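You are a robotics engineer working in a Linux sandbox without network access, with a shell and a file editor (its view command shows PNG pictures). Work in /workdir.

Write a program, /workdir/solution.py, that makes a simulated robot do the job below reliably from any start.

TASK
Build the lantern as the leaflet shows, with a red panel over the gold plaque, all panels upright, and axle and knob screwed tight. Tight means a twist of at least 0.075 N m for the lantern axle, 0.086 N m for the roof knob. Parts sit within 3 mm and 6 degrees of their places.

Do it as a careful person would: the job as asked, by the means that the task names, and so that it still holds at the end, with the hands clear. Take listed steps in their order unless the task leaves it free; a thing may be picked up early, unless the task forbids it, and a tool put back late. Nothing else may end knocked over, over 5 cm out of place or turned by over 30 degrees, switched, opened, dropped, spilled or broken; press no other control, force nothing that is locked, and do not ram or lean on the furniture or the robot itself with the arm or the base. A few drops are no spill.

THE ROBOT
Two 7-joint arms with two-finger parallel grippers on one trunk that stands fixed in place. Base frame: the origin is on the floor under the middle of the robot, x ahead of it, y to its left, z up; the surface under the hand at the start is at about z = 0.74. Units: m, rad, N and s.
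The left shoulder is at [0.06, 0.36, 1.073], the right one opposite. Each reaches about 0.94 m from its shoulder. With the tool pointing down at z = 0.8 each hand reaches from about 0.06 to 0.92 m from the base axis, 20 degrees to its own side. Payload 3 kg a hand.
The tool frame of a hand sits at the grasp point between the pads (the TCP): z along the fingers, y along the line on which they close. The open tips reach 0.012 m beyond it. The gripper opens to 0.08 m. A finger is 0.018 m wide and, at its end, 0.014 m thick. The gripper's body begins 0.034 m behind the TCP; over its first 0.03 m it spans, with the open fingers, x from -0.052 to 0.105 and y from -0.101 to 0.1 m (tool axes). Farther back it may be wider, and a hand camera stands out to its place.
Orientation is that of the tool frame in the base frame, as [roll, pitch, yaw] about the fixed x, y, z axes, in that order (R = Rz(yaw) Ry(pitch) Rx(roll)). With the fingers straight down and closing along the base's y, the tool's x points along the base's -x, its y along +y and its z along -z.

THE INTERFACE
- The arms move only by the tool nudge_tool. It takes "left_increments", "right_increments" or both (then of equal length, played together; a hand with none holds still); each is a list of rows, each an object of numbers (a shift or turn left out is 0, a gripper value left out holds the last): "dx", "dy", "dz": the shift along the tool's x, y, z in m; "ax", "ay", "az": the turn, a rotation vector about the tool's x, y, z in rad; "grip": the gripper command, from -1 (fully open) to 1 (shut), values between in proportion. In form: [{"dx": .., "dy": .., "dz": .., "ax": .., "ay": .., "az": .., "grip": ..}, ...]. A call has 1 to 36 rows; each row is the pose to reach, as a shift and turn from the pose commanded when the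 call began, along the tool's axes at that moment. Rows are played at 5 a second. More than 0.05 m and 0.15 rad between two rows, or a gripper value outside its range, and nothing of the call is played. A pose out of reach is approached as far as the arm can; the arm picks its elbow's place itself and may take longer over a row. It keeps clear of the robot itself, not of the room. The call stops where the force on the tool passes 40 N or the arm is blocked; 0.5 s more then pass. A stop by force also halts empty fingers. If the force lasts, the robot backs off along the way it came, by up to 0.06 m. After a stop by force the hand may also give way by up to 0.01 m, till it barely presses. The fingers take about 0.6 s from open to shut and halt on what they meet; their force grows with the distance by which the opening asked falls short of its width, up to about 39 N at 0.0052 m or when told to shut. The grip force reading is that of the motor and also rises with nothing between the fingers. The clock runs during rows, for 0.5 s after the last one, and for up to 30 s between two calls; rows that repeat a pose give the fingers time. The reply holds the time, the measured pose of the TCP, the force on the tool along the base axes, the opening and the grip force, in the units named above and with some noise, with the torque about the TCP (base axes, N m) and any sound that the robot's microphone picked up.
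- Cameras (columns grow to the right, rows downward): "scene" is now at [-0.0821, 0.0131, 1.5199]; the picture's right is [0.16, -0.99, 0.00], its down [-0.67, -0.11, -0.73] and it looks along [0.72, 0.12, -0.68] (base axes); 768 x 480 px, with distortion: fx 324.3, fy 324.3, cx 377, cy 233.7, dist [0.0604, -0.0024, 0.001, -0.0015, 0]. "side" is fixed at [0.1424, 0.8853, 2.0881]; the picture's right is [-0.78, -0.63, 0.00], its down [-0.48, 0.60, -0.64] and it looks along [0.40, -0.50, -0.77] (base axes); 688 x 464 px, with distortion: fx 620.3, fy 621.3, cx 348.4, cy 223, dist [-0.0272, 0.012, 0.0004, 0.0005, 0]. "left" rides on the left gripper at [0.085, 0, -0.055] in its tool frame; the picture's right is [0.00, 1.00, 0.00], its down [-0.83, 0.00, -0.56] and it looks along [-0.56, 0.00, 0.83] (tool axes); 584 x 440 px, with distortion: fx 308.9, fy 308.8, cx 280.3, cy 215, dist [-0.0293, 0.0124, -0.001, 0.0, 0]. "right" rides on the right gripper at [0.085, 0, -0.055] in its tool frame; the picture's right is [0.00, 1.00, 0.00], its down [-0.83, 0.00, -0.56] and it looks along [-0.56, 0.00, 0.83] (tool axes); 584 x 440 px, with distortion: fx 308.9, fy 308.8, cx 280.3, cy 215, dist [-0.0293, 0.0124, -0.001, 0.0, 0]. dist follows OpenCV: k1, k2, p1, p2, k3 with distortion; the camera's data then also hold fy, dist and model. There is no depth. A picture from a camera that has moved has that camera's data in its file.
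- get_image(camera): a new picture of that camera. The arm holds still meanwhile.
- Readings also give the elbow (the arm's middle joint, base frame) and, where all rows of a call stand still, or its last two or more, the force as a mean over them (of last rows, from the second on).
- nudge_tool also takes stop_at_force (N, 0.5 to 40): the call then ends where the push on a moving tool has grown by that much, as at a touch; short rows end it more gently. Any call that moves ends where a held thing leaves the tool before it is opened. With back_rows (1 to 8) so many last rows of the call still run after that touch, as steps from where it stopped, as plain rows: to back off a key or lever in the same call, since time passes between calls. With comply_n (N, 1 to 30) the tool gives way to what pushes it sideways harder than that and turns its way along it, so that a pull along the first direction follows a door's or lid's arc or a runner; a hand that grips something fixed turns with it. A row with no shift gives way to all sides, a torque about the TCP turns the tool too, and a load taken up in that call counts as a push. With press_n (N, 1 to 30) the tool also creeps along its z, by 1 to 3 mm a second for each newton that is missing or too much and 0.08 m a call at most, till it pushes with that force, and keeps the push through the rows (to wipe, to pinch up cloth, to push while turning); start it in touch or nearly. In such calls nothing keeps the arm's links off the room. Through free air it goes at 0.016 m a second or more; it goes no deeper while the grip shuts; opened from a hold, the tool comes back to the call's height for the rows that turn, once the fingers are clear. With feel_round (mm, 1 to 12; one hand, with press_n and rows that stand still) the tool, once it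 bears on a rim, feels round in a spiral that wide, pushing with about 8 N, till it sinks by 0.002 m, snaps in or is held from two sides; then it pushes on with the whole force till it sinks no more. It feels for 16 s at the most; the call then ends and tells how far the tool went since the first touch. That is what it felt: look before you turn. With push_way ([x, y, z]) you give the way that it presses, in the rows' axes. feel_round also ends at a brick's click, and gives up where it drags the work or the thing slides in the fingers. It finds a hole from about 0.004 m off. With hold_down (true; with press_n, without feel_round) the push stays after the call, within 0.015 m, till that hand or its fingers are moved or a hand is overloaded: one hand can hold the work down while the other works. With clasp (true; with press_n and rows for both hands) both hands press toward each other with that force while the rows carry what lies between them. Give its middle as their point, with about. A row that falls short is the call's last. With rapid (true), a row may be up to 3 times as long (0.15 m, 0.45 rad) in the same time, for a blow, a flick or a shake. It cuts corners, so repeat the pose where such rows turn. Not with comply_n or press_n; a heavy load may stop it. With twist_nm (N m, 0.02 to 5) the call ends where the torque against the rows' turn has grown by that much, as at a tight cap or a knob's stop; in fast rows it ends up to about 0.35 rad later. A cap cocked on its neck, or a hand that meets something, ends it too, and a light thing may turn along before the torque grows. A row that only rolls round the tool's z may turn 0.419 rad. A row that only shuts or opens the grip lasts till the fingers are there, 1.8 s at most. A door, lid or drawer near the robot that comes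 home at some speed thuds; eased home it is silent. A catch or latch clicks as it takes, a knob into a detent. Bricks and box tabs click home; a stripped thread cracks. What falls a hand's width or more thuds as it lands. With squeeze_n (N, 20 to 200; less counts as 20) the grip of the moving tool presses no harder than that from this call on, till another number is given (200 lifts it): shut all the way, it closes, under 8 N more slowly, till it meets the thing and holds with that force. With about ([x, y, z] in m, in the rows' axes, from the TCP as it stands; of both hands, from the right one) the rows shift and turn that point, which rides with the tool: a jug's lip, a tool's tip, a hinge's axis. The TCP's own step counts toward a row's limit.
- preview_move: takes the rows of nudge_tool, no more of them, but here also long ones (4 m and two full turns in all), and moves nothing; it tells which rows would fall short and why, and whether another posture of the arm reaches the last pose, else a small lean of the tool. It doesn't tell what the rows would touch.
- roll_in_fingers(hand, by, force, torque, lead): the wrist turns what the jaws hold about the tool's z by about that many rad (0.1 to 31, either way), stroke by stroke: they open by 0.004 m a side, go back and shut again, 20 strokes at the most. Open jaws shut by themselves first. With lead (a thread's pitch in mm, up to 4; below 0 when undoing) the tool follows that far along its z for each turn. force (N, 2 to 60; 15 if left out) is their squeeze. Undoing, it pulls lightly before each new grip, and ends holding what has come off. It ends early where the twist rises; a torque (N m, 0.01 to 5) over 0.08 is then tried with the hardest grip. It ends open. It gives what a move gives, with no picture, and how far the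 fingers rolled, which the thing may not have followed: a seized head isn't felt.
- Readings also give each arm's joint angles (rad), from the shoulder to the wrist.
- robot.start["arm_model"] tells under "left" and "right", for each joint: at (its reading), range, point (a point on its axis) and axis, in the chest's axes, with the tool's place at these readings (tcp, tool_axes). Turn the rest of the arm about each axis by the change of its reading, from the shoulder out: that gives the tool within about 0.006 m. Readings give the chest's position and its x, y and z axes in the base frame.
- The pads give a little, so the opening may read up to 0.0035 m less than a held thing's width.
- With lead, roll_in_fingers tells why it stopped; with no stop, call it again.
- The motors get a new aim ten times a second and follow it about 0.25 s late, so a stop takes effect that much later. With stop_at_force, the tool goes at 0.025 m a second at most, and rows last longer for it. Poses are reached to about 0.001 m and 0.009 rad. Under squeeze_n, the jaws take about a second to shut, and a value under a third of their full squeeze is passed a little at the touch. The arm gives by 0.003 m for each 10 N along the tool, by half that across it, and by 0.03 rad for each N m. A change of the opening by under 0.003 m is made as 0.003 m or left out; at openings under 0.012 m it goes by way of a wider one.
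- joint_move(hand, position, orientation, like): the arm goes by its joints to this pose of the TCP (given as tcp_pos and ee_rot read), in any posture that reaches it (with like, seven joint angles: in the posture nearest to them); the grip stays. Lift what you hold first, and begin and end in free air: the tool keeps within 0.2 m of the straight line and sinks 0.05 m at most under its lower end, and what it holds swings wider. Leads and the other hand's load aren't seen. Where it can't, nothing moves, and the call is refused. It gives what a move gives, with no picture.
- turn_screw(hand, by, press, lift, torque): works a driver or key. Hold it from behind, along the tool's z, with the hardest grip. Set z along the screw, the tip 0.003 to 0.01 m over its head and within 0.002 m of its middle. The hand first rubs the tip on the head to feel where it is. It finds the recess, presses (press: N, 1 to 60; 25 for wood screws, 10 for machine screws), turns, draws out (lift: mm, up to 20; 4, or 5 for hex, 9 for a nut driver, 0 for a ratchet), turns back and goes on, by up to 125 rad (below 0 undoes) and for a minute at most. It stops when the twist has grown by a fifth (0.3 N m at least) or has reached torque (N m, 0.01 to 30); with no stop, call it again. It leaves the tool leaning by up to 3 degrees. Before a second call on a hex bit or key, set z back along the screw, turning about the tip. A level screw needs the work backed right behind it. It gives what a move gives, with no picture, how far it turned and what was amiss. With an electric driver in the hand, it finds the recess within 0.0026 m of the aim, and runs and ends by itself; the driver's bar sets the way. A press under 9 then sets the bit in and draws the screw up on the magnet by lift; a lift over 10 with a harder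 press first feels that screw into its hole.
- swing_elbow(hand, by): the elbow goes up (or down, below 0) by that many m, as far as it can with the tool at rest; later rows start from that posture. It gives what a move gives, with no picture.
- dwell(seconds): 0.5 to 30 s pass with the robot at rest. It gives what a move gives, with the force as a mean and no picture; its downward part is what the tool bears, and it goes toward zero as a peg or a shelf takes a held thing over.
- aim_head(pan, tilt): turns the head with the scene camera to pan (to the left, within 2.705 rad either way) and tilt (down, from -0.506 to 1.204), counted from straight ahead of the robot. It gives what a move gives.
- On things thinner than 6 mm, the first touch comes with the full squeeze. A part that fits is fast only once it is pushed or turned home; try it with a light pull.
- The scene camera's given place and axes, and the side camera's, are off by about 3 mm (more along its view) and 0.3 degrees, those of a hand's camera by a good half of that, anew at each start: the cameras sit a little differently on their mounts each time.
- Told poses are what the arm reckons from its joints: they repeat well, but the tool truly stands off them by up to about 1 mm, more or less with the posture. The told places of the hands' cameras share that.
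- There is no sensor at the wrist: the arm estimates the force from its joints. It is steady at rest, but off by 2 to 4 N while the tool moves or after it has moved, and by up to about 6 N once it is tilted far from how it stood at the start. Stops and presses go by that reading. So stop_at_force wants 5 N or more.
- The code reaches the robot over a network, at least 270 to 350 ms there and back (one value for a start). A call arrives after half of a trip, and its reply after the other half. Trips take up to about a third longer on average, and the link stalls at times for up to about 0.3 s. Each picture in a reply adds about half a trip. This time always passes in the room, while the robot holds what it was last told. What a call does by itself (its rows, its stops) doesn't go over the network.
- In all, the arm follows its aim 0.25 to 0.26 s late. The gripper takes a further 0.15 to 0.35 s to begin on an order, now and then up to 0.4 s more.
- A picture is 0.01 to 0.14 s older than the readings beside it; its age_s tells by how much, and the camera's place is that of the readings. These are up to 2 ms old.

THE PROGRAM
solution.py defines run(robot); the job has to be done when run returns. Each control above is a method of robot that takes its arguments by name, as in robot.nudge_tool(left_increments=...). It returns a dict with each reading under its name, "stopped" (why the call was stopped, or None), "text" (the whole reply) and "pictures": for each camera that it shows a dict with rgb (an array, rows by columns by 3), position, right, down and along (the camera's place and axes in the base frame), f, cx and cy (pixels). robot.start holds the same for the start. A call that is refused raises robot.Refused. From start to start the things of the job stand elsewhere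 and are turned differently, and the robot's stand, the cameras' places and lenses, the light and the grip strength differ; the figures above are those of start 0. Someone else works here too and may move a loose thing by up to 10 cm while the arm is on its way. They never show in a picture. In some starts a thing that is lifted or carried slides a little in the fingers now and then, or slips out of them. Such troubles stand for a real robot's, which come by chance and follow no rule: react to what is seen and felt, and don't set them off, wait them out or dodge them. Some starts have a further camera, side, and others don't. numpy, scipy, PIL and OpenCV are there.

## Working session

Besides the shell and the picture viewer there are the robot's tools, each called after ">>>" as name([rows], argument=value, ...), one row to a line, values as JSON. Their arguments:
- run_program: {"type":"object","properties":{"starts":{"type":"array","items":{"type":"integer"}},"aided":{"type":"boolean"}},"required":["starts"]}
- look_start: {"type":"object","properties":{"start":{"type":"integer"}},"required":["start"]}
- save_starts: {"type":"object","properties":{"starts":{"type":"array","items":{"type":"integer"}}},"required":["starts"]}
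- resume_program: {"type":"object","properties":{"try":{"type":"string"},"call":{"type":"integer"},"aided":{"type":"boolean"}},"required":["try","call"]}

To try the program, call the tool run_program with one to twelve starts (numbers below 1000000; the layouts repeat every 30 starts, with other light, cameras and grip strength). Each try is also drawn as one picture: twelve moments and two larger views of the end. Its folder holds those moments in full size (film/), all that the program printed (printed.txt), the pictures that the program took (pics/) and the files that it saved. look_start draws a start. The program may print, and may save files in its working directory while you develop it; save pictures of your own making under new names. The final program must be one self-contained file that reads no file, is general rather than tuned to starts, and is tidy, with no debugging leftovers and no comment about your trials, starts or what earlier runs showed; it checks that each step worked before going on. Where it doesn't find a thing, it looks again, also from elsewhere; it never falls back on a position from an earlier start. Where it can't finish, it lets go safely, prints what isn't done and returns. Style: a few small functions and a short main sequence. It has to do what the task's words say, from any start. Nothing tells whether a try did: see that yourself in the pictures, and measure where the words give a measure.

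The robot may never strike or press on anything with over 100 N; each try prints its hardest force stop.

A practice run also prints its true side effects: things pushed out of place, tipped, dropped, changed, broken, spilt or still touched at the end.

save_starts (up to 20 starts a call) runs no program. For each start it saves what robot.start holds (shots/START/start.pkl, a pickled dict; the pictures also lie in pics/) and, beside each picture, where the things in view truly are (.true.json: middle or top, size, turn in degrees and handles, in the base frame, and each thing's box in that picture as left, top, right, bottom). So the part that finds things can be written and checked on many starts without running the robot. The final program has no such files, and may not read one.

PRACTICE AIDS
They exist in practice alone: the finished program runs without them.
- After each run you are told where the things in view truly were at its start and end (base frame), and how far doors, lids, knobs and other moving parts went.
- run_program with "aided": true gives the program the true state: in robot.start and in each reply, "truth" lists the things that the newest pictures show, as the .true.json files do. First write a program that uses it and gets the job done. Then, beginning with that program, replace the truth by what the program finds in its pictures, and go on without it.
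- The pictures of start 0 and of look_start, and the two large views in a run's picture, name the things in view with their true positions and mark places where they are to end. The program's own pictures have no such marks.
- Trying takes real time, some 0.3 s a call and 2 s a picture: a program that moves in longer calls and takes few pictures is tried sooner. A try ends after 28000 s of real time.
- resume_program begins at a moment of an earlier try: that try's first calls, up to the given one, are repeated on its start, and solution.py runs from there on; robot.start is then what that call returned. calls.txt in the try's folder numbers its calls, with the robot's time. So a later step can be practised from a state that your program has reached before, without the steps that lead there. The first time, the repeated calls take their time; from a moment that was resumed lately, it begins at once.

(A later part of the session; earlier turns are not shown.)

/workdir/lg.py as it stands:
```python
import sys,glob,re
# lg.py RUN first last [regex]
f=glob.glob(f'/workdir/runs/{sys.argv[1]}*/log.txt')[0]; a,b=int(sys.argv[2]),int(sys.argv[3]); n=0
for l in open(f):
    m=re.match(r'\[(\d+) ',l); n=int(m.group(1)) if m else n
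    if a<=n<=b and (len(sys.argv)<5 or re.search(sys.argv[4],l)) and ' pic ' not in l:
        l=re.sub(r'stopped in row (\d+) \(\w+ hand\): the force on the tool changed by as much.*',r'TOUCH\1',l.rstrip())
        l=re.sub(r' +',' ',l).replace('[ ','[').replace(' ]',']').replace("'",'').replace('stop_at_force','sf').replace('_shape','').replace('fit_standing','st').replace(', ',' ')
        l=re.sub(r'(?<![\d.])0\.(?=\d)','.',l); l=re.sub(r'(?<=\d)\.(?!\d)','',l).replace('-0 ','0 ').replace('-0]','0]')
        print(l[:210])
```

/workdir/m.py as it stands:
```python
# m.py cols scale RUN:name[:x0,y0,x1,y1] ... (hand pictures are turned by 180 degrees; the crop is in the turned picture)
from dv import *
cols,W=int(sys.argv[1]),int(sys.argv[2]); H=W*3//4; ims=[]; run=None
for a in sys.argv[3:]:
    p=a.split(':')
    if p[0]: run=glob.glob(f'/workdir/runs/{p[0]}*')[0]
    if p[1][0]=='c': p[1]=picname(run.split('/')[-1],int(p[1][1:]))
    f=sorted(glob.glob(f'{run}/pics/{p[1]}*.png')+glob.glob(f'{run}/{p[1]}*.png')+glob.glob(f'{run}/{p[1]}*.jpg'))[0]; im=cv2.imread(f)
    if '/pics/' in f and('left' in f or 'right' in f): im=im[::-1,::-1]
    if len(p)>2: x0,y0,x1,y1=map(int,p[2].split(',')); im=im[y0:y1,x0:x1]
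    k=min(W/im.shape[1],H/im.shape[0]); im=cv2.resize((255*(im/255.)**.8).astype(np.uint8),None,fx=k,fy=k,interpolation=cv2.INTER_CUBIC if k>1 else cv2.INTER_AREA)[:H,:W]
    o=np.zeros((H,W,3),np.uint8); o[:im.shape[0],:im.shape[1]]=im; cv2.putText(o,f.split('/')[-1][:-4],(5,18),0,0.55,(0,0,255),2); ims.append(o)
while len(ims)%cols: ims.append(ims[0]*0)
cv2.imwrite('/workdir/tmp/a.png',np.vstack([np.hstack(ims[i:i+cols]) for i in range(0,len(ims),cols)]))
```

```bash
cd /workdir; python lg.py 027_start70 38 48; echo; python lg.py 027_start72 84 122 | grep -v '  fit\| fit ' | cut -c1-200
```

```text
[38 96s] fit see_held knob [.5367 .618 .7719] d [0 .2 0] [0 1 -2] share .61
[38 96s] fit see_held knob [.5368 .6182 .7719] d [.1 .5 -.1] [-1 1 -1] share .64
[39 99s] nudge l 2 {sf: 6} [.5412 .6311 .7579] F [-.9 -.8 1.1] o .0252 40.8 TOUCH2
[40 100s] nudge l 1 [.5412 .6312 .7579] F [-1.1 -.4 .6] o .0411 .1
[41 101s] nudge l 2 [.5403 .6297 .8277] F [-.1 -3.3 -.1] o .0411 .2
[42 105s] nudge l 14 [.5642 .6487 .8278] F [-1.2 -.7 3.0] o .0799 .0
[43 105s] knob [.5331 .6211 .7522] [.4 .92 0] share .73
[43 105s] > stand_up knob
[43 105s] plan knob left [-.004 0 .013] .025 twists .64 -.01 stretch .627 .477 cost 2.3 .9 lean .84 [.596 .678 .7425] .1s
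[43 105s] > take knob left
[44 108s] nudge l 12 [.5489 .6375 .9323] F [-2.3 .3 2.1] o .0429 .1 left hand out of reach approached as far as the arm can: row 8 (row 8: joint 1 at its end (1 is at the should
[44 108s] PRINT trouble: the left hand doesnt reach [.54 .63 .81]
[44 108s] > recover
[45 110s] nudge l 1 [.5492 .6373 .9323] F [-3.4 1.3 2.4] o .0581 .0
[46 111s] nudge l 2 [.5488 .6361 .9697] F [-3.2 .0 1.0] o .0581 .0 left hand out of reach approached as far as the arm can: row 2 (row 2: joint 1 at its end (1 is at the should
[47 114s] nudge l 12 [.4198 .4987 1.1188] F [-1.4 .2 .5] o .0581 .0
[48 117s] joint l 0 {position: [.4198 .4987 1.1188] orientation: [3.137 .007000000000000117 -3.1379999999999995] like: [-.949 -.288 .016 2.581 .005 .846 -.937]} [.4197 .4987 1.1183] F [-2.3 -1.7 1.3] o .0581 .0

[85 193s] nudge l 20 [.6536 .1523 .8834] F [.3 .9 1.7] o .0801 .1
[87 201s] nudge l 26 [.6202 .1294 .9924] F [.5 1.2 .0] o .0801 .0
[88 203s] nudge l 8 [.6088 .1227 .9573] F [-.3 1.3 .3] o .0801 .2
[89 203s] > hunt post 2
[89 203s] hunt [.6414 .1544 .7522] [.99 .16 0]
[89 203s] > fit_any_way post 2
[89 203s] fit_any_way [.6424 .1545 .7508] [.99 .17 0] .7
[89 203s] located [.6424 .1545 .752] [1 0 0] axis [.99 .17 0]
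[89 203s] > draw_free post 2
[89 203s] > drag post 2
[90 223s] nudge l 15 [.6912 .1617 .7935] F [1.9 1.6 1.2] o .0 18.1
[91 225s] nudge l 1 {sf: 6} [.6906 .1625 .7779] F [.5 1.0 3.1] o .0 17.5 TOUCH1
[92 228s] nudge l 8 [.7398 .1631 .8106] F [1.3 .2 1.0] o .0 18.3
[92 228s] > locate post 2
[93 231s] nudge l 12 [.6794 .1541 .8837] F [.3 1.9 2.2] o .0801 .1
[95 236s] nudge l 18 [.6926 .1667 .8835] F [1.7 2.2 1.7] o .0801 .0
[97 241s] nudge l 18 [.7056 .1534 .8842] F [.0 2.9 .0] o .0801 .1
[98 241s] > hunt post 2
[98 241s] hunt [.6892 .157 .7521] [.99 .16 0]
[98 241s] > fit_any_way post 2
[98 241s] fit_any_way [.6896 .1567 .7501] [.99 .17 -.01] .78
[98 241s] located [.6896 .1567 .7518] [-.64 .77 0] axis [.99 .17 0]
[98 241s] plan post 2 left [-.0078 .0054 .07] .0235 twists .48 .48 stretch .611 .611 cost 4.8 4.8 lean .26 [.621 .1451 .7518] .5s
[98 241s] > take post 2 left
[99 259s] nudge l 26 [.6932 .1539 .993] F [1.3 2.7 -.3] o .042 .0
[100 262s] nudge l 8 [.6895 .1539 .8089] F [.5 1.5 .1] o .042 .2
[102 265s] nudge l 2 {sf: 10} [.6908 .1535 .7603] F [1.1 2.8 1.4] o .042 .1
[104 267s] nudge l 1 [.6889 .1537 .7617] F [1.8 2.2 1.5] o .042 .1
[105 269s] nudge l 1 {squeeze_n: 200} [.689 .1538 .7618] F [.2 2.1 1.0] o .0224 22.7
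[105 269s] > hand_over left
[106 276s] nudge l 28 [.6261 .0762 1.0436] F [-.6 -1.7 -1.7] o .0224 22.7
[106 276s] DROP post 2
[107 278s] nudge l 4 [.6147 .0796 1.0669] F [1.1 -1.5 -.9] o .0344 .0 left hand out of reach approached as far as the arm can: row 2 (row 2: joint 5 6 at its end (1 is at the sho heard: thud
[108 279s] nudge l 1 {squeeze_n: 200} [.6146 .0794 1.067] F [1.2 -1.6 -.9] o .0 15.9
[108 279s] PRINT trouble: injected drop
[108 279s] > recover
[109 282s] dwell r 0 {seconds: 2} [.4203 -.4998 1.1197] F [.0 1.1 .0] o .0798 .0
[110 283s] nudge l 1 [.6146 .0794 1.067] F [1.1 -1.6 -.9] o .0151 .2
[111 284s] nudge l 2 [.612 .0786 1.1157] F [-1.7 -2.6 -1.1] o .0151 .1
[112 288s] nudge l 18 [.5337 .2659 1.1163] F [.1 .0 -1.9] o .0151 .0 left hand out of reach approached as far as the arm can: row 9 (row 9: joint 6 7 at its end (1 is at the sho
[112 288s] PRINT trouble: the left hand doesnt reach [.42 .5 1.12]
[112 288s] > recover
[113 289s] nudge l 1 [.533 .2649 1.1165] F [.2 -1.0 -1.3] o .03 .1
[114 290s] nudge l 2 [.532 .2643 1.1231] F [-1.1 -.6 -1.2] o .03 .1 left hand out of reach approached as far as the arm can: row 1 (row 1: joint 6 7 at its end (1 is at the sho
[115 291s] nudge l 12 [.5302 .2675 1.122] F [1.6 1.0 .9] o .03 .1 left hand out of reach approached as far as the arm can: row 2 (row 2: joint 6 7 at its end (1 is at the sho
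[115 291s] PRINT trouble: the left hand doesnt reach [.42 .5 1.12]
[115 291s] > recover
[116 292s] nudge l 1 [.5302 .2674 1.122] F [1.6 .8 .9] o .0451 .1
[117 294s] nudge l 2 [.5296 .2673 1.1281] F [1.6 -1.4 -.9] o .0451 .0 left hand out of reach approached as far as the arm can: row 1 (row 1: joint 6 7 at its end (1 is at the sho
[118 295s] nudge l 12 [.5285 .2712 1.1263] F [-.5 -.8 -.1] o .0451 .0 left hand out of reach approached as far as the arm can: row 2 (row 2: joint 6 7 at its end (1 is at the sho
[118 295s] PRINT trouble: the left hand doesnt reach [.42 .5 1.12]
[118 295s] > recover
[119 296s] nudge l 1 [.5283 .2709 1.1266] F [-.2 .0 -.4] o .0599 .1
[120 297s] nudge l 2 [.5274 .2702 1.1329] F [-1.5 -.1 -.9] o .0599 .1 left hand out of reach approached as far as the arm can: row 1 (row 1: joint 6 7 at its end (1 is at the sho
[121 298s] nudge l 12 [.5254 .2734 1.1309] F [-.5 .2 -1.6] o .0599 .0 left hand out of reach approached as far as the arm can: row 2 (row 2: joint 6 7 at its end (1 is at the sho
[121 298s] PRINT trouble: the left hand doesnt reach [.42 .5 1.12]
[121 298s] PRINT Stopped: no success in 6 tries. Not done: post in socket 2 red panel on side 1
[121 298s] > lay_down left
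[122 300s] nudge l 12 [.5235 .2766 1.1298] F [2.4 -.6 -.7] o .0599 .1 left hand out of reach approached as far as the arm can: row 2 (row 2: joint 6 7 at its end (1 is at the sho
[122 300s] PRINT The hands arent clear: the left hand doesnt reach [.42 .5 1.12]
```

View /workdir/runs/027_start72/film.png

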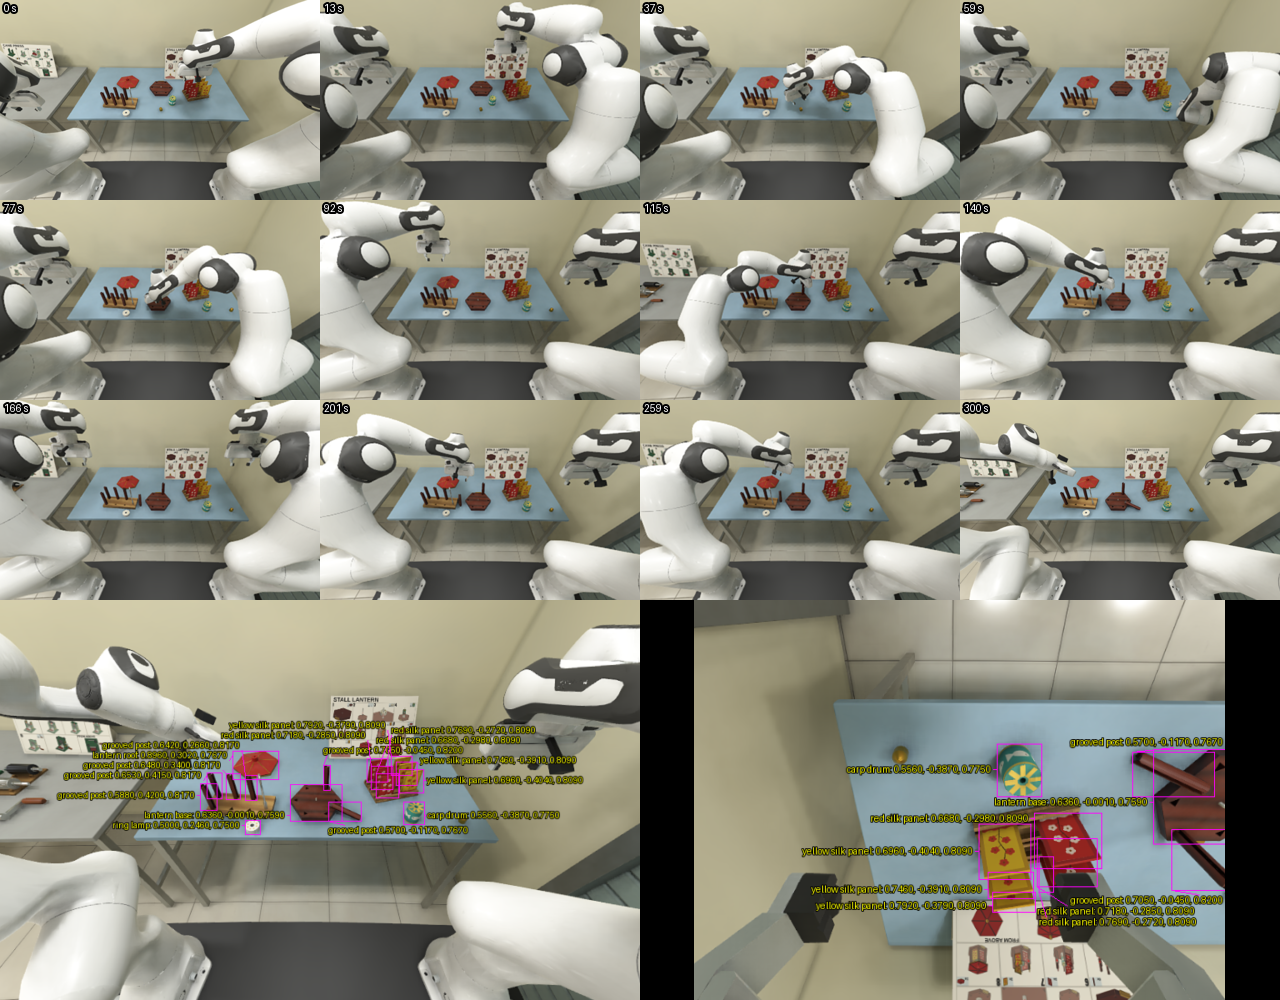

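```bash
cd /workdir && python lg.py 027_start71 56 156 '^(?!.* fit (best|fit_any|st|see|find|<))' | grep -v 'nudge r\|search\|> hunt\|> fit_any' | cut -c1-150 | awk 'NR>12' | head -90; grep -h 'out of reach' runs/027_start7[013]/log.txt | cut -c1-250 | sed 's/F \[.*left hand/ /' | head -20
```

```text
[70 161s] nudge l 8 [.5996 .5007 1.1205] F [.5 -.6 -.6] o .0797 .1
[75 171s] nudge l 14 [.6406 .0496 1.1208] F [.2 -1.4 .3] o .0797 .1
[78 171s] fit st base [.6291 -.0031 .7399] d [-2.9 2.9 -.1] [0 0 0] share .86
[78 171s] fit st base [.6291 -.0031 .7398] d [-.1 -.2 -.2] [1 0 0] share .85
[78 171s] fit st roof [.8698 .2046 .74] d [5.8 2.6 0] [0 -1 -3] share .80
[78 171s] fit st roof [.8698 .2046 .74] d [0 -.4 0] [0 -1 -3] share .80
[78 171s] fit st block [.6293 .2855 .7395] d [1.3 -.5 -.5] [1 0 0] share .69
[78 171s] fit st block [.6293 .2855 .7393] d [-.3 -.5 -.7] [1 0 0] share .69
[78 171s] fit st comb [.7172 -.3612 .7401] d [-2.8 -3.2 .1] [0 0 -1] share .68
[78 171s] fit st comb [.7172 -.3612 .7401] d [-.1 0 .1] [0 0 -1] share .68
[78 171s] fit st drum [.5914 -.6345 .7401] d [-.6 -4.5 .1] [0 0 0] share .16
[78 171s] fit st drum [.5782 -.6146 .74] d [-1.8 -.6 0] [0 0 0] share .04
[78 171s] fit st lamp [.5648 -.3871 .7401] d [.8 -5.1 .1] [0 0 0] share .91
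[78 171s] fit st lamp [.5648 -.3871 .7401] d [-.3 -.1 .1] [0 0 0] share .91
[78 171s] knob [.5975 -.2804 .7522] [-.45 -.89 0] share .53
[78 171s] > locate post 3
[78 171s] hunt [.7768 .0741 .7546] [.14 .99 .03]
[80 191s] nudge l 20 [.7835 .0853 .8864] F [.4 -.9 -.3] o .0797 .1
[82 197s] nudge l 24 [.7677 .0645 .886] F [.6 -1.0 .5] o .0797 .0
[83 198s] nudge l 2 [.7698 .0619 .8864] F [.5 -.9 -.1] o .0797 .1
[85 201s] nudge l 24 [.7712 .0649 .8866] F [1.8 -2.1 .8] o .0797 .1 left hand out of reach approached as far as the arm can: row 9 (row 9: the arm is 
[86 206s] nudge l 20 [.7849 .0654 .8867] F [-.7 .0 -.7] o .0797 .0 left hand out of reach approached as far as the arm can: row 17 (row 17: joint 7 at
[87 206s] hunt [.7785 .0715 .753] [-.16 -.99 -.01]
[87 206s] fit_any_way [.7776 .0695 .7505] [.15 .99 .01] .65
[87 206s] located [.7776 .0695 .752] [0 1 0] axis [.15 .99 0]
[87 206s] plan post 3 left [-.0003 .003 .07] .0235 twists 1.80 1.80 stretch .712 .712 cost 4.4 4.4 lean .09 [.7668 .0008 .752] .3s
[87 206s] > take post 3 left
[88 223s] nudge l 11 [.7771 .071 .8092] F [.1 -1.5 .4] o .0418 .1
[89 223s] fit st post [.7659 .0009 .7517] d [-.9 .1 -.3] [-1 3 -3] share .70
[90 226s] nudge l 2 {sf: 10} [.7764 .071 .7549] F [.0 -2.1 .8] o .0418 .1
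[91 226s] fit st post [.7659 .002 .7518] d [0 1 0] [1 -2 4] share .43
[92 229s] nudge l 1 {squeeze_n: 200} [.7765 .0706 .755] F [.1 -1.9 .7] o .0223 43.5
[92 229s] > hand_over left
[93 236s] nudge l 30 [.6861 .0225 .9226] F [-.7 -.8 -.1] o .0223 44.1
[93 236s] DROP post 3
[94 238s] nudge l 8 [.6562 .0302 .9842] F [1.9 -2.3 .7] o .0343 .0 heard: thud
[95 240s] nudge l 1 {squeeze_n: 200} [.6565 .0306 .984] F [1.8 -1.8 .6] o .0 31.6
[95 240s] PRINT trouble: injected drop
[95 240s] > recover
[96 243s] dwell r 0 {seconds: 2} [.4208 -.5009 1.1196] F [.8 -.7 -.5] o .0799 .1
[97 244s] nudge l 1 [.6565 .0306 .984] F [1.7 -1.7 .6] o .0149 .0
[98 245s] nudge l 2 [.6568 .0304 1.0336] F [.1 -.4 1.0] o .0149 .0
[99 249s] nudge l 14 [.4197 .4999 1.1203] F [1.0 -.7 -.6] o .0149 .0
[100 254s] joint l 0 {position: [.4197 .4999 1.1203] orientation: [-3.138 -.0009999999999998899 -3.141] like: [.103 -.428 .143 2.494 .066 1.073 .201]}
[103 258s] > survey
[104 262s] nudge l 10 [.6602 .2808 1.1192] F [.6 -1.3 .4] o .0799 .0
[108 268s] nudge l 8 [.6001 .5001 1.1196] F [-.3 -1.4 -.2] o .0799 .0
[113 279s] nudge l 14 [.64 .0498 1.1199] F [-.7 -.8 .7] o .0799 .1
[116 279s] fit st base [.6291 -.0032 .7398] d [-2.9 2.8 -.2] [0 0 0] share .86
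[116 279s] fit st base [.6291 -.0032 .7398] d [0 -.1 -.2] [0 0 0] share .86
[116 279s] fit st roof [.8699 .2046 .7398] d [1.9 2.6 -.2] [0 0 -1] share .80
[116 279s] fit st roof [.87 .2046 .7398] d [.2 0 -.2] [0 -1 -1] share .80
[116 279s] fit st block [.6294 .2854 .7389] d [1.4 -.6 -1.1] [2 1 1] share .69
[116 279s] fit st block [.6294 .2854 .7389] d [.1 -.1 -1.1] [2 1 1] share .69
[116 279s] fit st comb [.7172 -.3612 .7402] d [1.2 -3.2 .2] [0 0 1] share .67
[116 279s] fit st comb [.7172 -.3612 .7401] d [0 0 .1] [0 0 1] share .67
[116 279s] fit st drum [.5913 -.6346 .7401] d [-.7 -4.6 .1] [0 0 0] share .17
[116 279s] fit st drum [.5913 -.6346 .74] d [0 -.1 0] [0 0 0] share .17
[116 279s] fit st lamp [.5648 -.3871 .7402] d [.8 -5.1 .2] [0 0 0] share .91
[116 279s] fit st lamp [.5648 -.3872 .7402] d [0 0 .2] [0 0 0] share .92
[116 279s] knob [.5976 -.2806 .7522] [-.46 -.89 0] share .53
[116 279s] > locate post 3
[116 279s] hunt [.781 .1081 .7521] [.95 -.32 0]
[118 298s] nudge l 18 [.7838 .1209 .884] F [-.4 .5 .4] o .0799 .1
[120 305s] nudge l 28 [.7733 .0955 .8837] F [.5 -1.5 .1] o .0799 .1
[122 309s] nudge l 26 [.7711 .099 .9927] F [1.1 -1.8 .0] o .0799 .1 left hand out of reach approached as far as the arm can: row 10 (row 10: the arm i
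[123 313s] nudge l 23 [.7887 .1022 .9927] F [.3 -2.3 .4] o .0799 .1 left hand out of reach approached as far as the arm can: row 16 (row 16: joint 7 a
[123 313s] PRINT trouble: the left hand doesnt reach [.79 .1 .88]
[123 313s] > recover
[124 314s] nudge l 1 [.7887 .1037 .9922] F [.5 -2.2 -.5] o .0799 .0
[125 315s] nudge l 2 [.7886 .1035 1.0012] F [1.2 -1.2 -1.4] o .0799 .1 left hand out of reach approached as far as the arm can: row 1 (row 1: joint 7 
[126 320s] nudge l 20 [.4201 .5014 1.1182] F [-.3 -.5 .1] o .0799 .0
[127 325s] joint l 0 {position: [.4201 .5014 1.1182] orientation: [-3.136 .0030000000000001137 3.138] like: [.103 -.428 .143 2.494 .066 1.073 .201]} [
[130 329s] > survey
[131 332s] nudge l 10 [.6595 .2801 1.1197] F [-.8 -.9 .3] o .0799 .1
[135 338s] nudge l 8 [.5993 .5 1.12] F [-.5 .0 -.1] o .0799 .2
[140 349s] nudge l 14 [.6396 .0498 1.1203] F [.2 -1.3 -.9] o .0799 .1
[143 349s] fit st base [.6291 -.0031 .7399] d [-2.9 2.9 -.1] [1 0 0] share .86
[143 349s] fit st base [.6291 -.0031 .7399] d [0 .1 -.1] [1 0 0] share .85
[143 349s] fit st roof [.8697 .2047 .7403] d [1.7 -1.3 .3] [0 -1 0] share .79
[143 349s] fit st roof [.8697 .2047 .7403] d [-.3 .1 .3] [0 -1 0] share .79
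[143 349s] fit st block [.6292 .2856 .7396] d [1.2 -.4 -.4] [1 0 0] share .68
[143 349s] fit st block [.6293 .2856 .7396] d [-.1 .2 -.4] [1 0 0] share .68
[143 349s] fit st comb [.7172 -.361 .7403] d [-2.8 -3 .3] [0 0 1] share .70
[143 349s] fit st comb [.7172 -.361 .7402] d [0 .2 .2] [0 0 1] share .69
[143 349s] fit st drum [.5916 -.6345 .7401] d [-.4 -4.5 .1] [0 0 0] share .15
[143 349s] fit st drum [.5916 -.6345 .74] d [.3 .1 0] [0 0 0] share .15
[143 349s] fit st lamp [.5649 -.387 .7402] d [.9 -5 .2] [0 0 0] share .92
[143 349s] fit st lamp [.5649 -.3871 .7402] d [0 .1 .2] [0 0 0] share .92
[143 349s] knob [.5976 -.2804 .7522] [-.46 -.89 0] share .51
[44 108s] nudge l 12  [0.5489, 0.6375, 0.9323]   out of reach, approached as far as the arm can: row 8 (row 8: joint 1 at its end (1 is at the should
[46 111s] nudge l 2  [0.5488, 0.6361, 0.9697]   out of reach, approached as far as the arm can: row 2 (row 2: joint 1 at its end (1 is at the should
[85 201s] nudge l 24  [0.7712, 0.0649, 0.8866]   out of reach, approached as far as the arm can: row 9 (row 9: the arm is stretched; short by 0.001 m
[86 206s] nudge l 20  [0.7849, 0.0654, 0.8867]   out of reach, approached as far as the arm can: row 17 (row 17: joint 7 at its end (1 is at the shou
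[122 309s] nudge l 26  [0.7711, 0.099, 0.9927]   out of reach, approached as far as the arm can: row 10 (row 10: the arm is stretched; short by 0.002
[123 313s] nudge l 23  [0.7887, 0.1022, 0.9927]   out of reach, approached as far as the arm can: row 16 (row 16: joint 7 at its end (1 is at the shou
[125 315s] nudge l 2  [0.7886, 0.1035, 1.0012]   out of reach, approached as far as the arm can: row 1 (row 1: joint 7 at its end (1 is at the should
[179 461s] nudge l 26  [0.7715, 0.0989, 0.9918]   out of reach, approached as far as the arm can: row 10 (row 10: the arm is stretched; short by 0.002 hardest press of base, trunk or arm so far: 45 N
[180 466s] nudge l 23  [0.7884, 0.1045, 0.9921]   out of reach, approached as far as the arm can: row 16 (row 16: joint 7 at its end (1 is at the shou hardest press of base, trunk or arm so far: 45 N
[182 468s] nudge l 2  [0.7881, 0.1035, 1.0016]   out of reach, approached as far as the arm can: row 1 (row 1: joint 7 at its end (1 is at the should hardest press of base, trunk or arm so far: 45 N
[206 532s] nudge l 26  [0.7717, 0.0982, 0.9927]   out of reach, approached as far as the arm can: row 10 (row 10: the arm is stretched; short by 0.002 hardest press of base, trunk or arm so far: 45 N
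[207 537s] nudge l 23  [0.7891, 0.1031, 0.9922]   out of reach, approached as far as the arm can: row 16 (row 16: joint 7 at its end (1 is at the shou hardest press of base, trunk or arm so far: 45 N
```

```bash
cd /workdir && python lg.py 027_start73 40 145 'located|hunt \[|fit_any_way \[|PRINT|DROP|> drag|TOUCH|plan|block' | cut -c1-170; grep -n 'pic ' runs/027_start73/log.txt | sed 's/.*\[\([0-9]*\) .*pic /\1/' | tr '\n' ' '
```

```text
[42 105s] fit st block [.5607 .3488 .7394] d [.7 -1.2 -.6] [0 0 -1] share .76
[42 105s] fit st block [.5607 .3488 .7394] d [.2 .1 -.6] [0 0 -1] share .76
[42 105s] PRINT done: bringing the base within reach
[42 105s] plan post 3 left [0 0 .127] .0235 twists -.70 .38 stretch .387 .499 cost .4 .1 lean .00 [.5629 .0572 .75] .0s
[49 128s] DROP post 3
[51 132s] PRINT trouble: injected drop
[71 166s] fit st block [.5604 .3484 .7394] d [.4 -1.6 -.6] [1 0 -8] share .69
[71 166s] fit st block [.5604 .3484 .7394] d [-.3 -.3 -.6] [1 0 -7] share .69
[71 166s] hunt [.5648 .3203 .7781] [-.1 .99 .1]
[78 195s] hunt [.5699 .3205 .7685] [-.05 .99 -.09]
[78 195s] fit_any_way [.57 .3197 .7729] [.04 -1 -.02] .58
[78 195s] located [.57 .3197 .7729] [.95 .3 -.02] axis [.04 -1 -.02]
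[78 195s] > drag post 3
[78 195s] PRINT trouble: no hand gets at the post 3
[98 245s] fit st block [.5607 .3483 .7397] d [.7 -1.7 -.3] [0 0 6] share .64
[98 245s] fit st block [.5607 .3483 .7397] d [.3 -.2 -.3] [0 0 6] share .64
[98 245s] hunt [.5652 .3202 .7773] [-.11 .99 .13]
[106 277s] hunt [.5705 .321 .7735] [-.04 1 .04]
[106 277s] fit_any_way [.57 .3186 .7718] [.04 -1 -.01] .55
[106 277s] located [.57 .3186 .7718] [.96 .28 -.01] axis [.04 -1 -.01]
[106 277s] > drag post 3
[106 277s] PRINT trouble: no hand gets at the post 3
[125 322s] fit st block [.561 .3484 .7394] d [1 -1.6 -.6] [1 0 0] share .64
[125 322s] fit st block [.561 .3484 .7394] d [.3 .1 -.6] [1 0 0] share .64
[125 322s] hunt [.5658 .3191 .7798] [-.12 .98 .18]
[133 354s] hunt [.5696 .3204 .7716] [-.06 1 -.01]
[133 354s] fit_any_way [.5695 .3198 .7723] [.04 -1 0] .55
[133 354s] located [.5695 .3198 .7723] [.95 .3 0] axis [.04 -1 0]
[133 354s] > drag post 3
[133 354s] > drag post 3
[143 395s] hunt [.6156 .0524 .7539] [.97 .24 -.03]
[143 395s] fit_any_way [.5664 .1194 .768] [-.01 1 .04] .17
[143 395s] PRINT trouble: the post 3 cant be found
3left 4right 5scene 8left 10left 14left 20right 22right 24right 28right 33right 40left 41right 42scene 45left 47left 61left 62right 65left 66right 69left 70right 71scene 74left 76left 78left 88left 89right 92left 93right 96left 97right 98scene 101left 104left 106left 115left 116right 119left 120right 123left 124right 125scene 128left 131left 133left 138left 140left 143left 152left 153right 156left 157right 160left 161right 162scene 165left 167left 169left 178left 179right 182left 183right 186left 187right 188scene 191left 193left 195left 200left 202left 205left 
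```

```bash
cd /workdir && python lg.py 027_start71 144 156 'nudge|joint|PRINT|located' | cut -c1-250;  grep '^\[15[0-4] ' runs/027_start71/log.txt | grep nudge | cut -c100-600; python lg.py 027_start73 133 143 'nudge|>|PRINT|located' | cut -c1-200; python m.py 3 580 027_start73:c74 :c76 :c78 :c138 :c140 :c152
```

```text
[144 362s] nudge r 6 [.4206 -.4999 1.1195] F [.3 -1.0 -.6] o .0799 .0
[145 366s] nudge l 12 [.7737 .0966 .8842] F [.5 .1 -.1] o .0799 .0
[147 373s] nudge l 28 [.7842 .1224 .8838] F [-.7 .5 1.6] o .0799 .0
[149 378s] nudge l 18 [.7922 .1034 .8836] F [-1.1 -.3 2.1] o .0799 .1
[150 378s] located [.7778 .1092 .7517] [.69 .72 0] axis [.95 -.33 0]
[151 394s] nudge l 26 [.7285 .1277 .9933] F [.3 -.3 1.6] o .042 .0
[152 396s] nudge l 6 [.727 .1281 .809] F [-.3 -1.3 1.2] o .042 .1
[154 400s] nudge l 2 {sf: 10} [.7325 .1252 .783] F [1.0 .0 .4] o .042 .1 stopped in row 2 (left hand): the arm was blocked (hand on something outside); the commanded pose is now the measured on the left wrist l
[154 400s] PRINT trouble: the left hand stopped in row 2 (left hand): the arm was blocked (hand on something outside); the commanded pose is now the measured one
[155 401s] nudge l 1 [.7324 .1248 .7825] F [.8 -.2 .7] o .0571 .2 the left wrist leant on something up to 9 N hardest press of base trunk or arm so far: 45 N
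[156 402s] nudge l 2 [.7317 .1251 .8307] F [.4 -1.9 -.9] o .0571 .1 the left wrist leant on something up to 8 N hardest press of base trunk or arm so far: 45 N


opped in row 2 (left hand): the arm was blocked (hand on something outside); the commanded pose is now the measured on the left wrist leant on something, up to 45 N hardest press of base, trunk or arm so far: 45 N
[133 354s] > hunt post 3
[133 354s] > fit_any_way post 3
[133 354s] fit <genexpr> post [.5694 .2501 .7791] d [-4.1 -.9 7] [-81 109 -58] share .41
[133 354s] fit <genexpr> post [.5709 .2496 .7761] d [-2.6 -1.4 3.9] [-61 196 -49] share .39
[133 354s] fit <genexpr> post [.571 .2495 .7756] d [-2.5 -1.5 3.5] [-48 -86 -37] share .39
[133 354s] fit <genexpr> post [.5718 .2492 .7737] d [-1.7 -1.8 1.5] [-26 -332 -24] share .38
[133 354s] fit <genexpr> post [.5733 .2487 .7685] d [-.2 -2.3 -3.6] [45 157 -13] share .38
[133 354s] fit <genexpr> post [.5751 .2488 .7724] d [1.6 -2.2 .3] [11 155 -2] share .38
[133 354s] fit <genexpr> post [.5668 .3897 .7705] d [1.1 -.1 -.6] [7 -301 -12] share .44
[133 354s] fit <genexpr> post [.567 .3897 .7705] d [1.3 -.1 -.6] [-8 -4 -17] share .45
[133 354s] fit <genexpr> post [.5665 .3896 .7719] d [.8 -.2 .8] [22 -376 -11] share .55
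[133 354s] fit <genexpr> post [.5665 .3894 .7719] d [.8 -.3 .8] [5 -25 -12] share .56
[133 354s] fit <genexpr> post [.5665 .3896 .772] d [.9 -.2 .9] [-10 310 -14] share .55
[133 354s] fit <genexpr> post [.5665 .3896 .772] d [.8 -.2 .9] [-28 668 -15] share .55
[133 354s] fit <genexpr> post [.5706 .2487 .7687] d [-3.5 -2.5 1.3] [-44 350 33] share .39
[133 354s] fit <genexpr> post [.5706 .2487 .7688] d [-3.5 -2.5 1.3] [-13 10 -29] share .40
[133 354s] fit <genexpr> post [.5715 .2491 .7645] d [-2.6 -2.1 -2.9] [51 -308 -83] share .35
[133 354s] fit <genexpr> post [.5751 .249 .7637] d [1 -2.3 -3.8] [-11 318 38] share .41
[133 354s] fit <genexpr> post [.5761 .2489 .7632] d [2 -2.4 -4.2] [8 161 39] share .38
[133 354s] fit <genexpr> post [.5763 .2488 .7624] d [2.2 -2.4 -5.1] [58 -151 -19] share .38
[133 354s] fit <genexpr> post [.5625 .3891 .7879] d [4.9 2.1 -4.1] [-83 330 8] share .46
[133 354s] fit <genexpr> post [.5593 .3889 .7874] d [1.7 1.8 -4.7] [-13 -390 -77] share .42
[133 354s] fit <genexpr> post [.5596 .389 .7874] d [2 2 -4.6] [-49 -83 -33] share .41
[133 354s] fit <genexpr> post [.5589 .389 .7858] d [1.3 1.9 -6.3] [-69 -7 -16] share .39
[133 354s] fit <genexpr> post [.5596 .386 .7885] d [2 -1.1 -3.6] [-31 -190 -50] share .38
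[133 354s] fit <genexpr> post [.5627 .3891 .7866] d [5.1 2.1 -5.5] [-62 4 -45] share .46
[133 354s] located [.5695 .3198 .7723] [.95 .3 0] axis [.04 -1 0]
[133 354s] > draw_free post 3
[133 354s] > drag post 3
[133 354s] > drag post 3
[134 372s] nudge l 13 [.572 .2704 .8157] F [2.6 2.7 .1] o .0 27.9
[135 374s] nudge l 1 {sf: 6} [.5731 .2717 .8008] F [1.3 2.5 1.6] o .0 27.8 TOUCH1
[136 378s] nudge l 19 [.5701 .0706 .8331] F [1.7 2.1 -1.6] o .0 27.9
[136 378s] > locate post 3
[137 382s] nudge l 12 [.557 .1261 .9045] F [.9 1.2 -1.0] o .08 .1
[139 387s] nudge l 17 [.5755 .1317 .9039] F [1.4 .8 -.3] o .08 .0
[141 393s] nudge l 26 [.5648 .1082 .9925] F [1.7 2.5 -1.4] o .08 .1
[142 395s] nudge l 3 [.5635 .1088 .9043] F [1.9 .2 -1.2] o .08 .0
[143 395s] > hunt post 3
[143 395s] > fit_any_way post 3
[143 395s] fit <genexpr> post [.5502 .0428 .7567] d [2.1 7.1 .7] [5 2 -53] share .09
[143 395s] fit <genexpr> post [.5505 .0429 .7582] d [2.3 7.1 2.2] [82 27 -55] share .11
[143 395s] fit <genexpr> post [.5502 .0429 .7595] d [2.1 7.2 3.4] [-46 3 -47] share .10
[143 395s] fit <genexpr> post [.5422 .0358 .7449] d [-6 0 -11.2] [13 -72 -20] share .11
[143 395s] fit <genexpr> post [.549 .0424 .7631] d [.9 6.6 7] [-42 35 -48] share .08
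[143 395s] fit <genexpr> post [.5402 .0351 .7552] d [-8 -.7 -.8] [-48 -15 0] share .09
[143 395s] fit <genexpr> post [.6789 .0727 .7469] d [-4.2 3.7 -4.9] [-29 30 31] share .06
[143 395s] fit <genexpr> post [.6868 .0785 .7578] d [3.7 9.4 6] [39 -34 42] share .07
[143 395s] fit <genexpr> post [.6867 .0741 .7479] d [3.6 5.1 -3.9] [-33 -7 -11] share .07
[143 395s] fit <genexpr> post [.6849 .0767 .7503] d [1.8 7.7 -1.5] [50 -5 7] share .08
[143 395s] fit <genexpr> post [.6869 .073 .7508] d [3.8 4 -1] [-91 -29 -13] share .06
[143 395s] fit <genexpr> post [.6788 .0715 .7457] d [-4.3 2.5 -6.1] [-52 27 23] share .05
[143 395s] fit <genexpr> post [.5665 .1878 .7731] d [0 -1.5 1] [13 1 -13] share .07
[143 395s] fit <genexpr> post [.5647 .1874 .7718] d [-1.8 -1.9 -.2] [-1 5 -2] share .08
[143 395s] fit <genexpr> post [.5627 .1877 .7708] d [-3.8 -1.5 -1.3] [4 34 15] share .09
[143 395s] fit <genexpr> post [.5641 .1876 .7714] d [-2.4 -1.7 -.6] [14 -79 3] share .07
[143 395s] fit <genexpr> post [.5675 .1941 .7769] d [1 4.8 4.9] [40 8 -37] share .09
[143 395s] fit <genexpr> post [.566 .1944 .7771] d [-.5 5.1 5] [39 17 -27] share .08
[143 395s] fit <genexpr> post [.5748 .0495 .7721] d [2.2 -.9 -.4] [5 -32 14] share .08
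[143 395s] fit <genexpr> post [.5666 .0498 .7678] d [-6 -.6 -4.7] [21 81 -36] share .16
[143 395s] fit <genexpr> post [.5678 .0499 .7664] d [-4.7 -.5 -6.1] [37 39 -28] share .16
[143 395s] fit <genexpr> post [.5683 .0498 .7658] d [-4.3 -.6 -6.6] [50 -70 -32] share .16
[143 395s] fit <genexpr> post [.5692 .0497 .7666] d [-3.4 -.7 -5.9] [43 -151 -22] share .11
[143 395s] fit <genexpr> post [.5749 .0496 .7714] d [2.3 -.8 -1.1] [7 30 22] share .08
[143 395s] PRINT trouble: the post 3 cant be found
[143 395s] > recover
```

View /workdir/tmp/a.png

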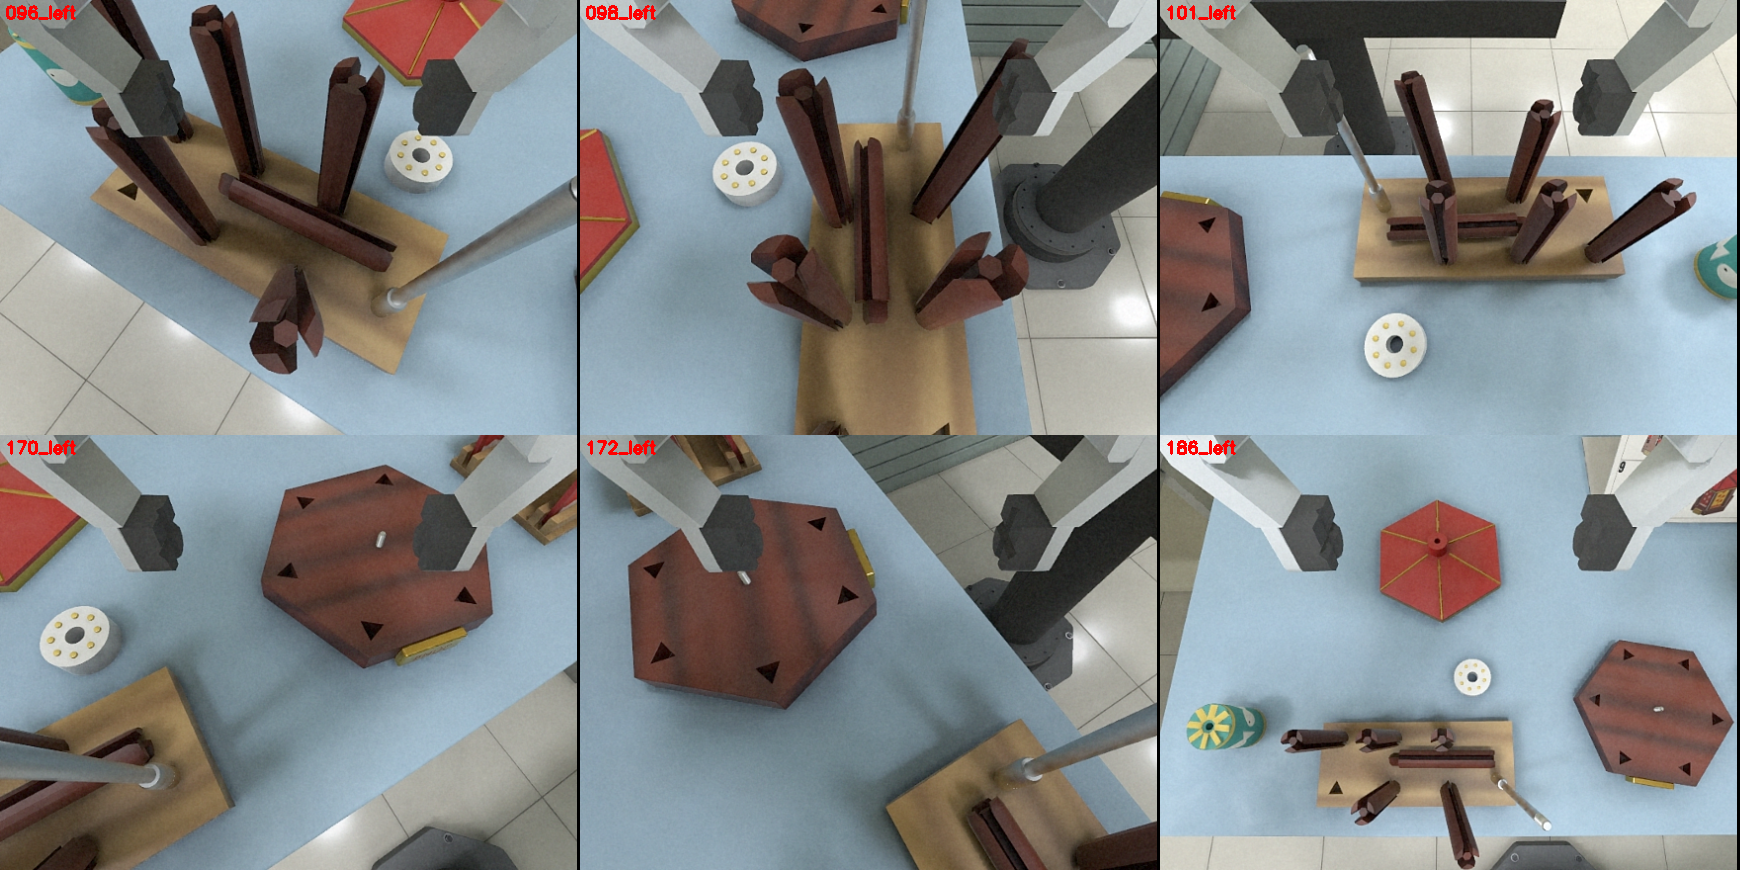

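```bash
cd /workdir && python lg.py 027_start71 150 154 'plan' | cut -c1-250; python lg.py 027_start70 100 278 'located|PRINT|DROP|> drag|> hand|plan|joint|heard|block' | cut -c1-170; ls runs/027_start71/film | head -20; python m.py 2 800 027_start71:c153 :c155 2>&1 | tail -1
```

```text
[150 378s] plan post 3 left [.0046 .0039 .015] .0235 twists .00 .00 stretch .628 .628 cost 4.1 4.1 lean .11 [.7121 .1318 .7517] .3s
[102 270s] DROP post 1
[104 273s] PRINT trouble: injected drop
[124 308s] fit st block [.5997 .3754 .7394] d [-.3 1.4 -.6] [1 0 0] share .71
[124 308s] fit st block [.5997 .3754 .7394] d [-.4 -.6 -.6] [1 0 0] share .71
[132 338s] located [.7669 .1322 .752] [.87 -.49 0] axis [.82 .57 0]
[132 338s] plan post 1 left [0 0 .07] .0235 twists .92 .92 stretch .664 .664 cost .3 .3 lean .01 [.7099 .0925 .752] .3s
[141 366s] > hand_over left
[154 402s] DROP post 1
[155 404s] nudge r 4 [.5992 -.0194 1.0479] F [.5 .3 .9] o .0359 .1 heard: thud
[156 406s] nudge r 1 {squeeze_n: 200} [.5994 -.0193 1.0479] F [.8 .3 .7] o .0 31.8 heard: thud thud thud
[156 406s] PRINT trouble: injected drop
[176 442s] fit st block [.5902 .3868 .7392] d [-1.8 .8 -.8] [1 0 11] share .70
[176 442s] fit st block [.5902 .3868 .7393] d [-9.5 11.3 -.7] [1 0 -76] share .71
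[184 472s] located [.5671 .4964 .8164] [0 0 1] axis [0 0 1]
[184 472s] plan post 1 left [0 0 .127] .0235 twists 1.24 .20 stretch .437 .598 cost 2.8 .3 lean .00 [.5915 -.0731 .75] .0s
[198 511s] PRINT done: post in socket 1
[198 511s] plan post 2 left [0 0 .127] .0235 twists .32 .12 stretch .416 .663 cost .4 .3 lean .00 [.6773 -.0679 .75] .0s
[211 542s] PRINT done: post in socket 2
[211 542s] plan red panel 1 right [0 0 .113] .005 twists -1.18 -.42 stretch .516 .559 cost .9 .3 lean .00 [.6352 -.07 .8095] .0s
[219 562s] DROP red panel 1
[221 565s] PRINT trouble: injected drop
[241 600s] fit st block [.5902 .3867 .7395] d [-1.8 .7 -.5] [0 0 0] share .76
[241 600s] fit st block [.5902 .3867 .7395] d [0 -.1 -.5] [0 0 1] share .76
[248 631s] located [.4702 -.1189 .7425] [0 1 0] axis [-.91 .41 0]
[248 631s] plan red panel 1 right [0 .0095 .06] .075 twists 2.19 2.19 stretch .405 .405 cost .7 .7 lean .00 [.5263 -.144 .7425] .0s
[253 645s] > hand_over right
[266 682s] joint r 0 {position: [.4214 -.5013 1.1205] orientation: [-3.136 .0009999999999998899 3.141185307179586] like: [-.569 -.314 .0 2.559 .0 .895 -.567]} [.4212 -.50
[276 702s] PRINT done: red panel on side 1
00_0s.png
01_19s.png
02_63s.png
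03_86s.png
04_112s.png
05_135s.png
06_186s.png
07_249s.png
08_298s.png
09_350s.png
10_482s.png
11_544s.png
ValueError: 155 is not in list
```

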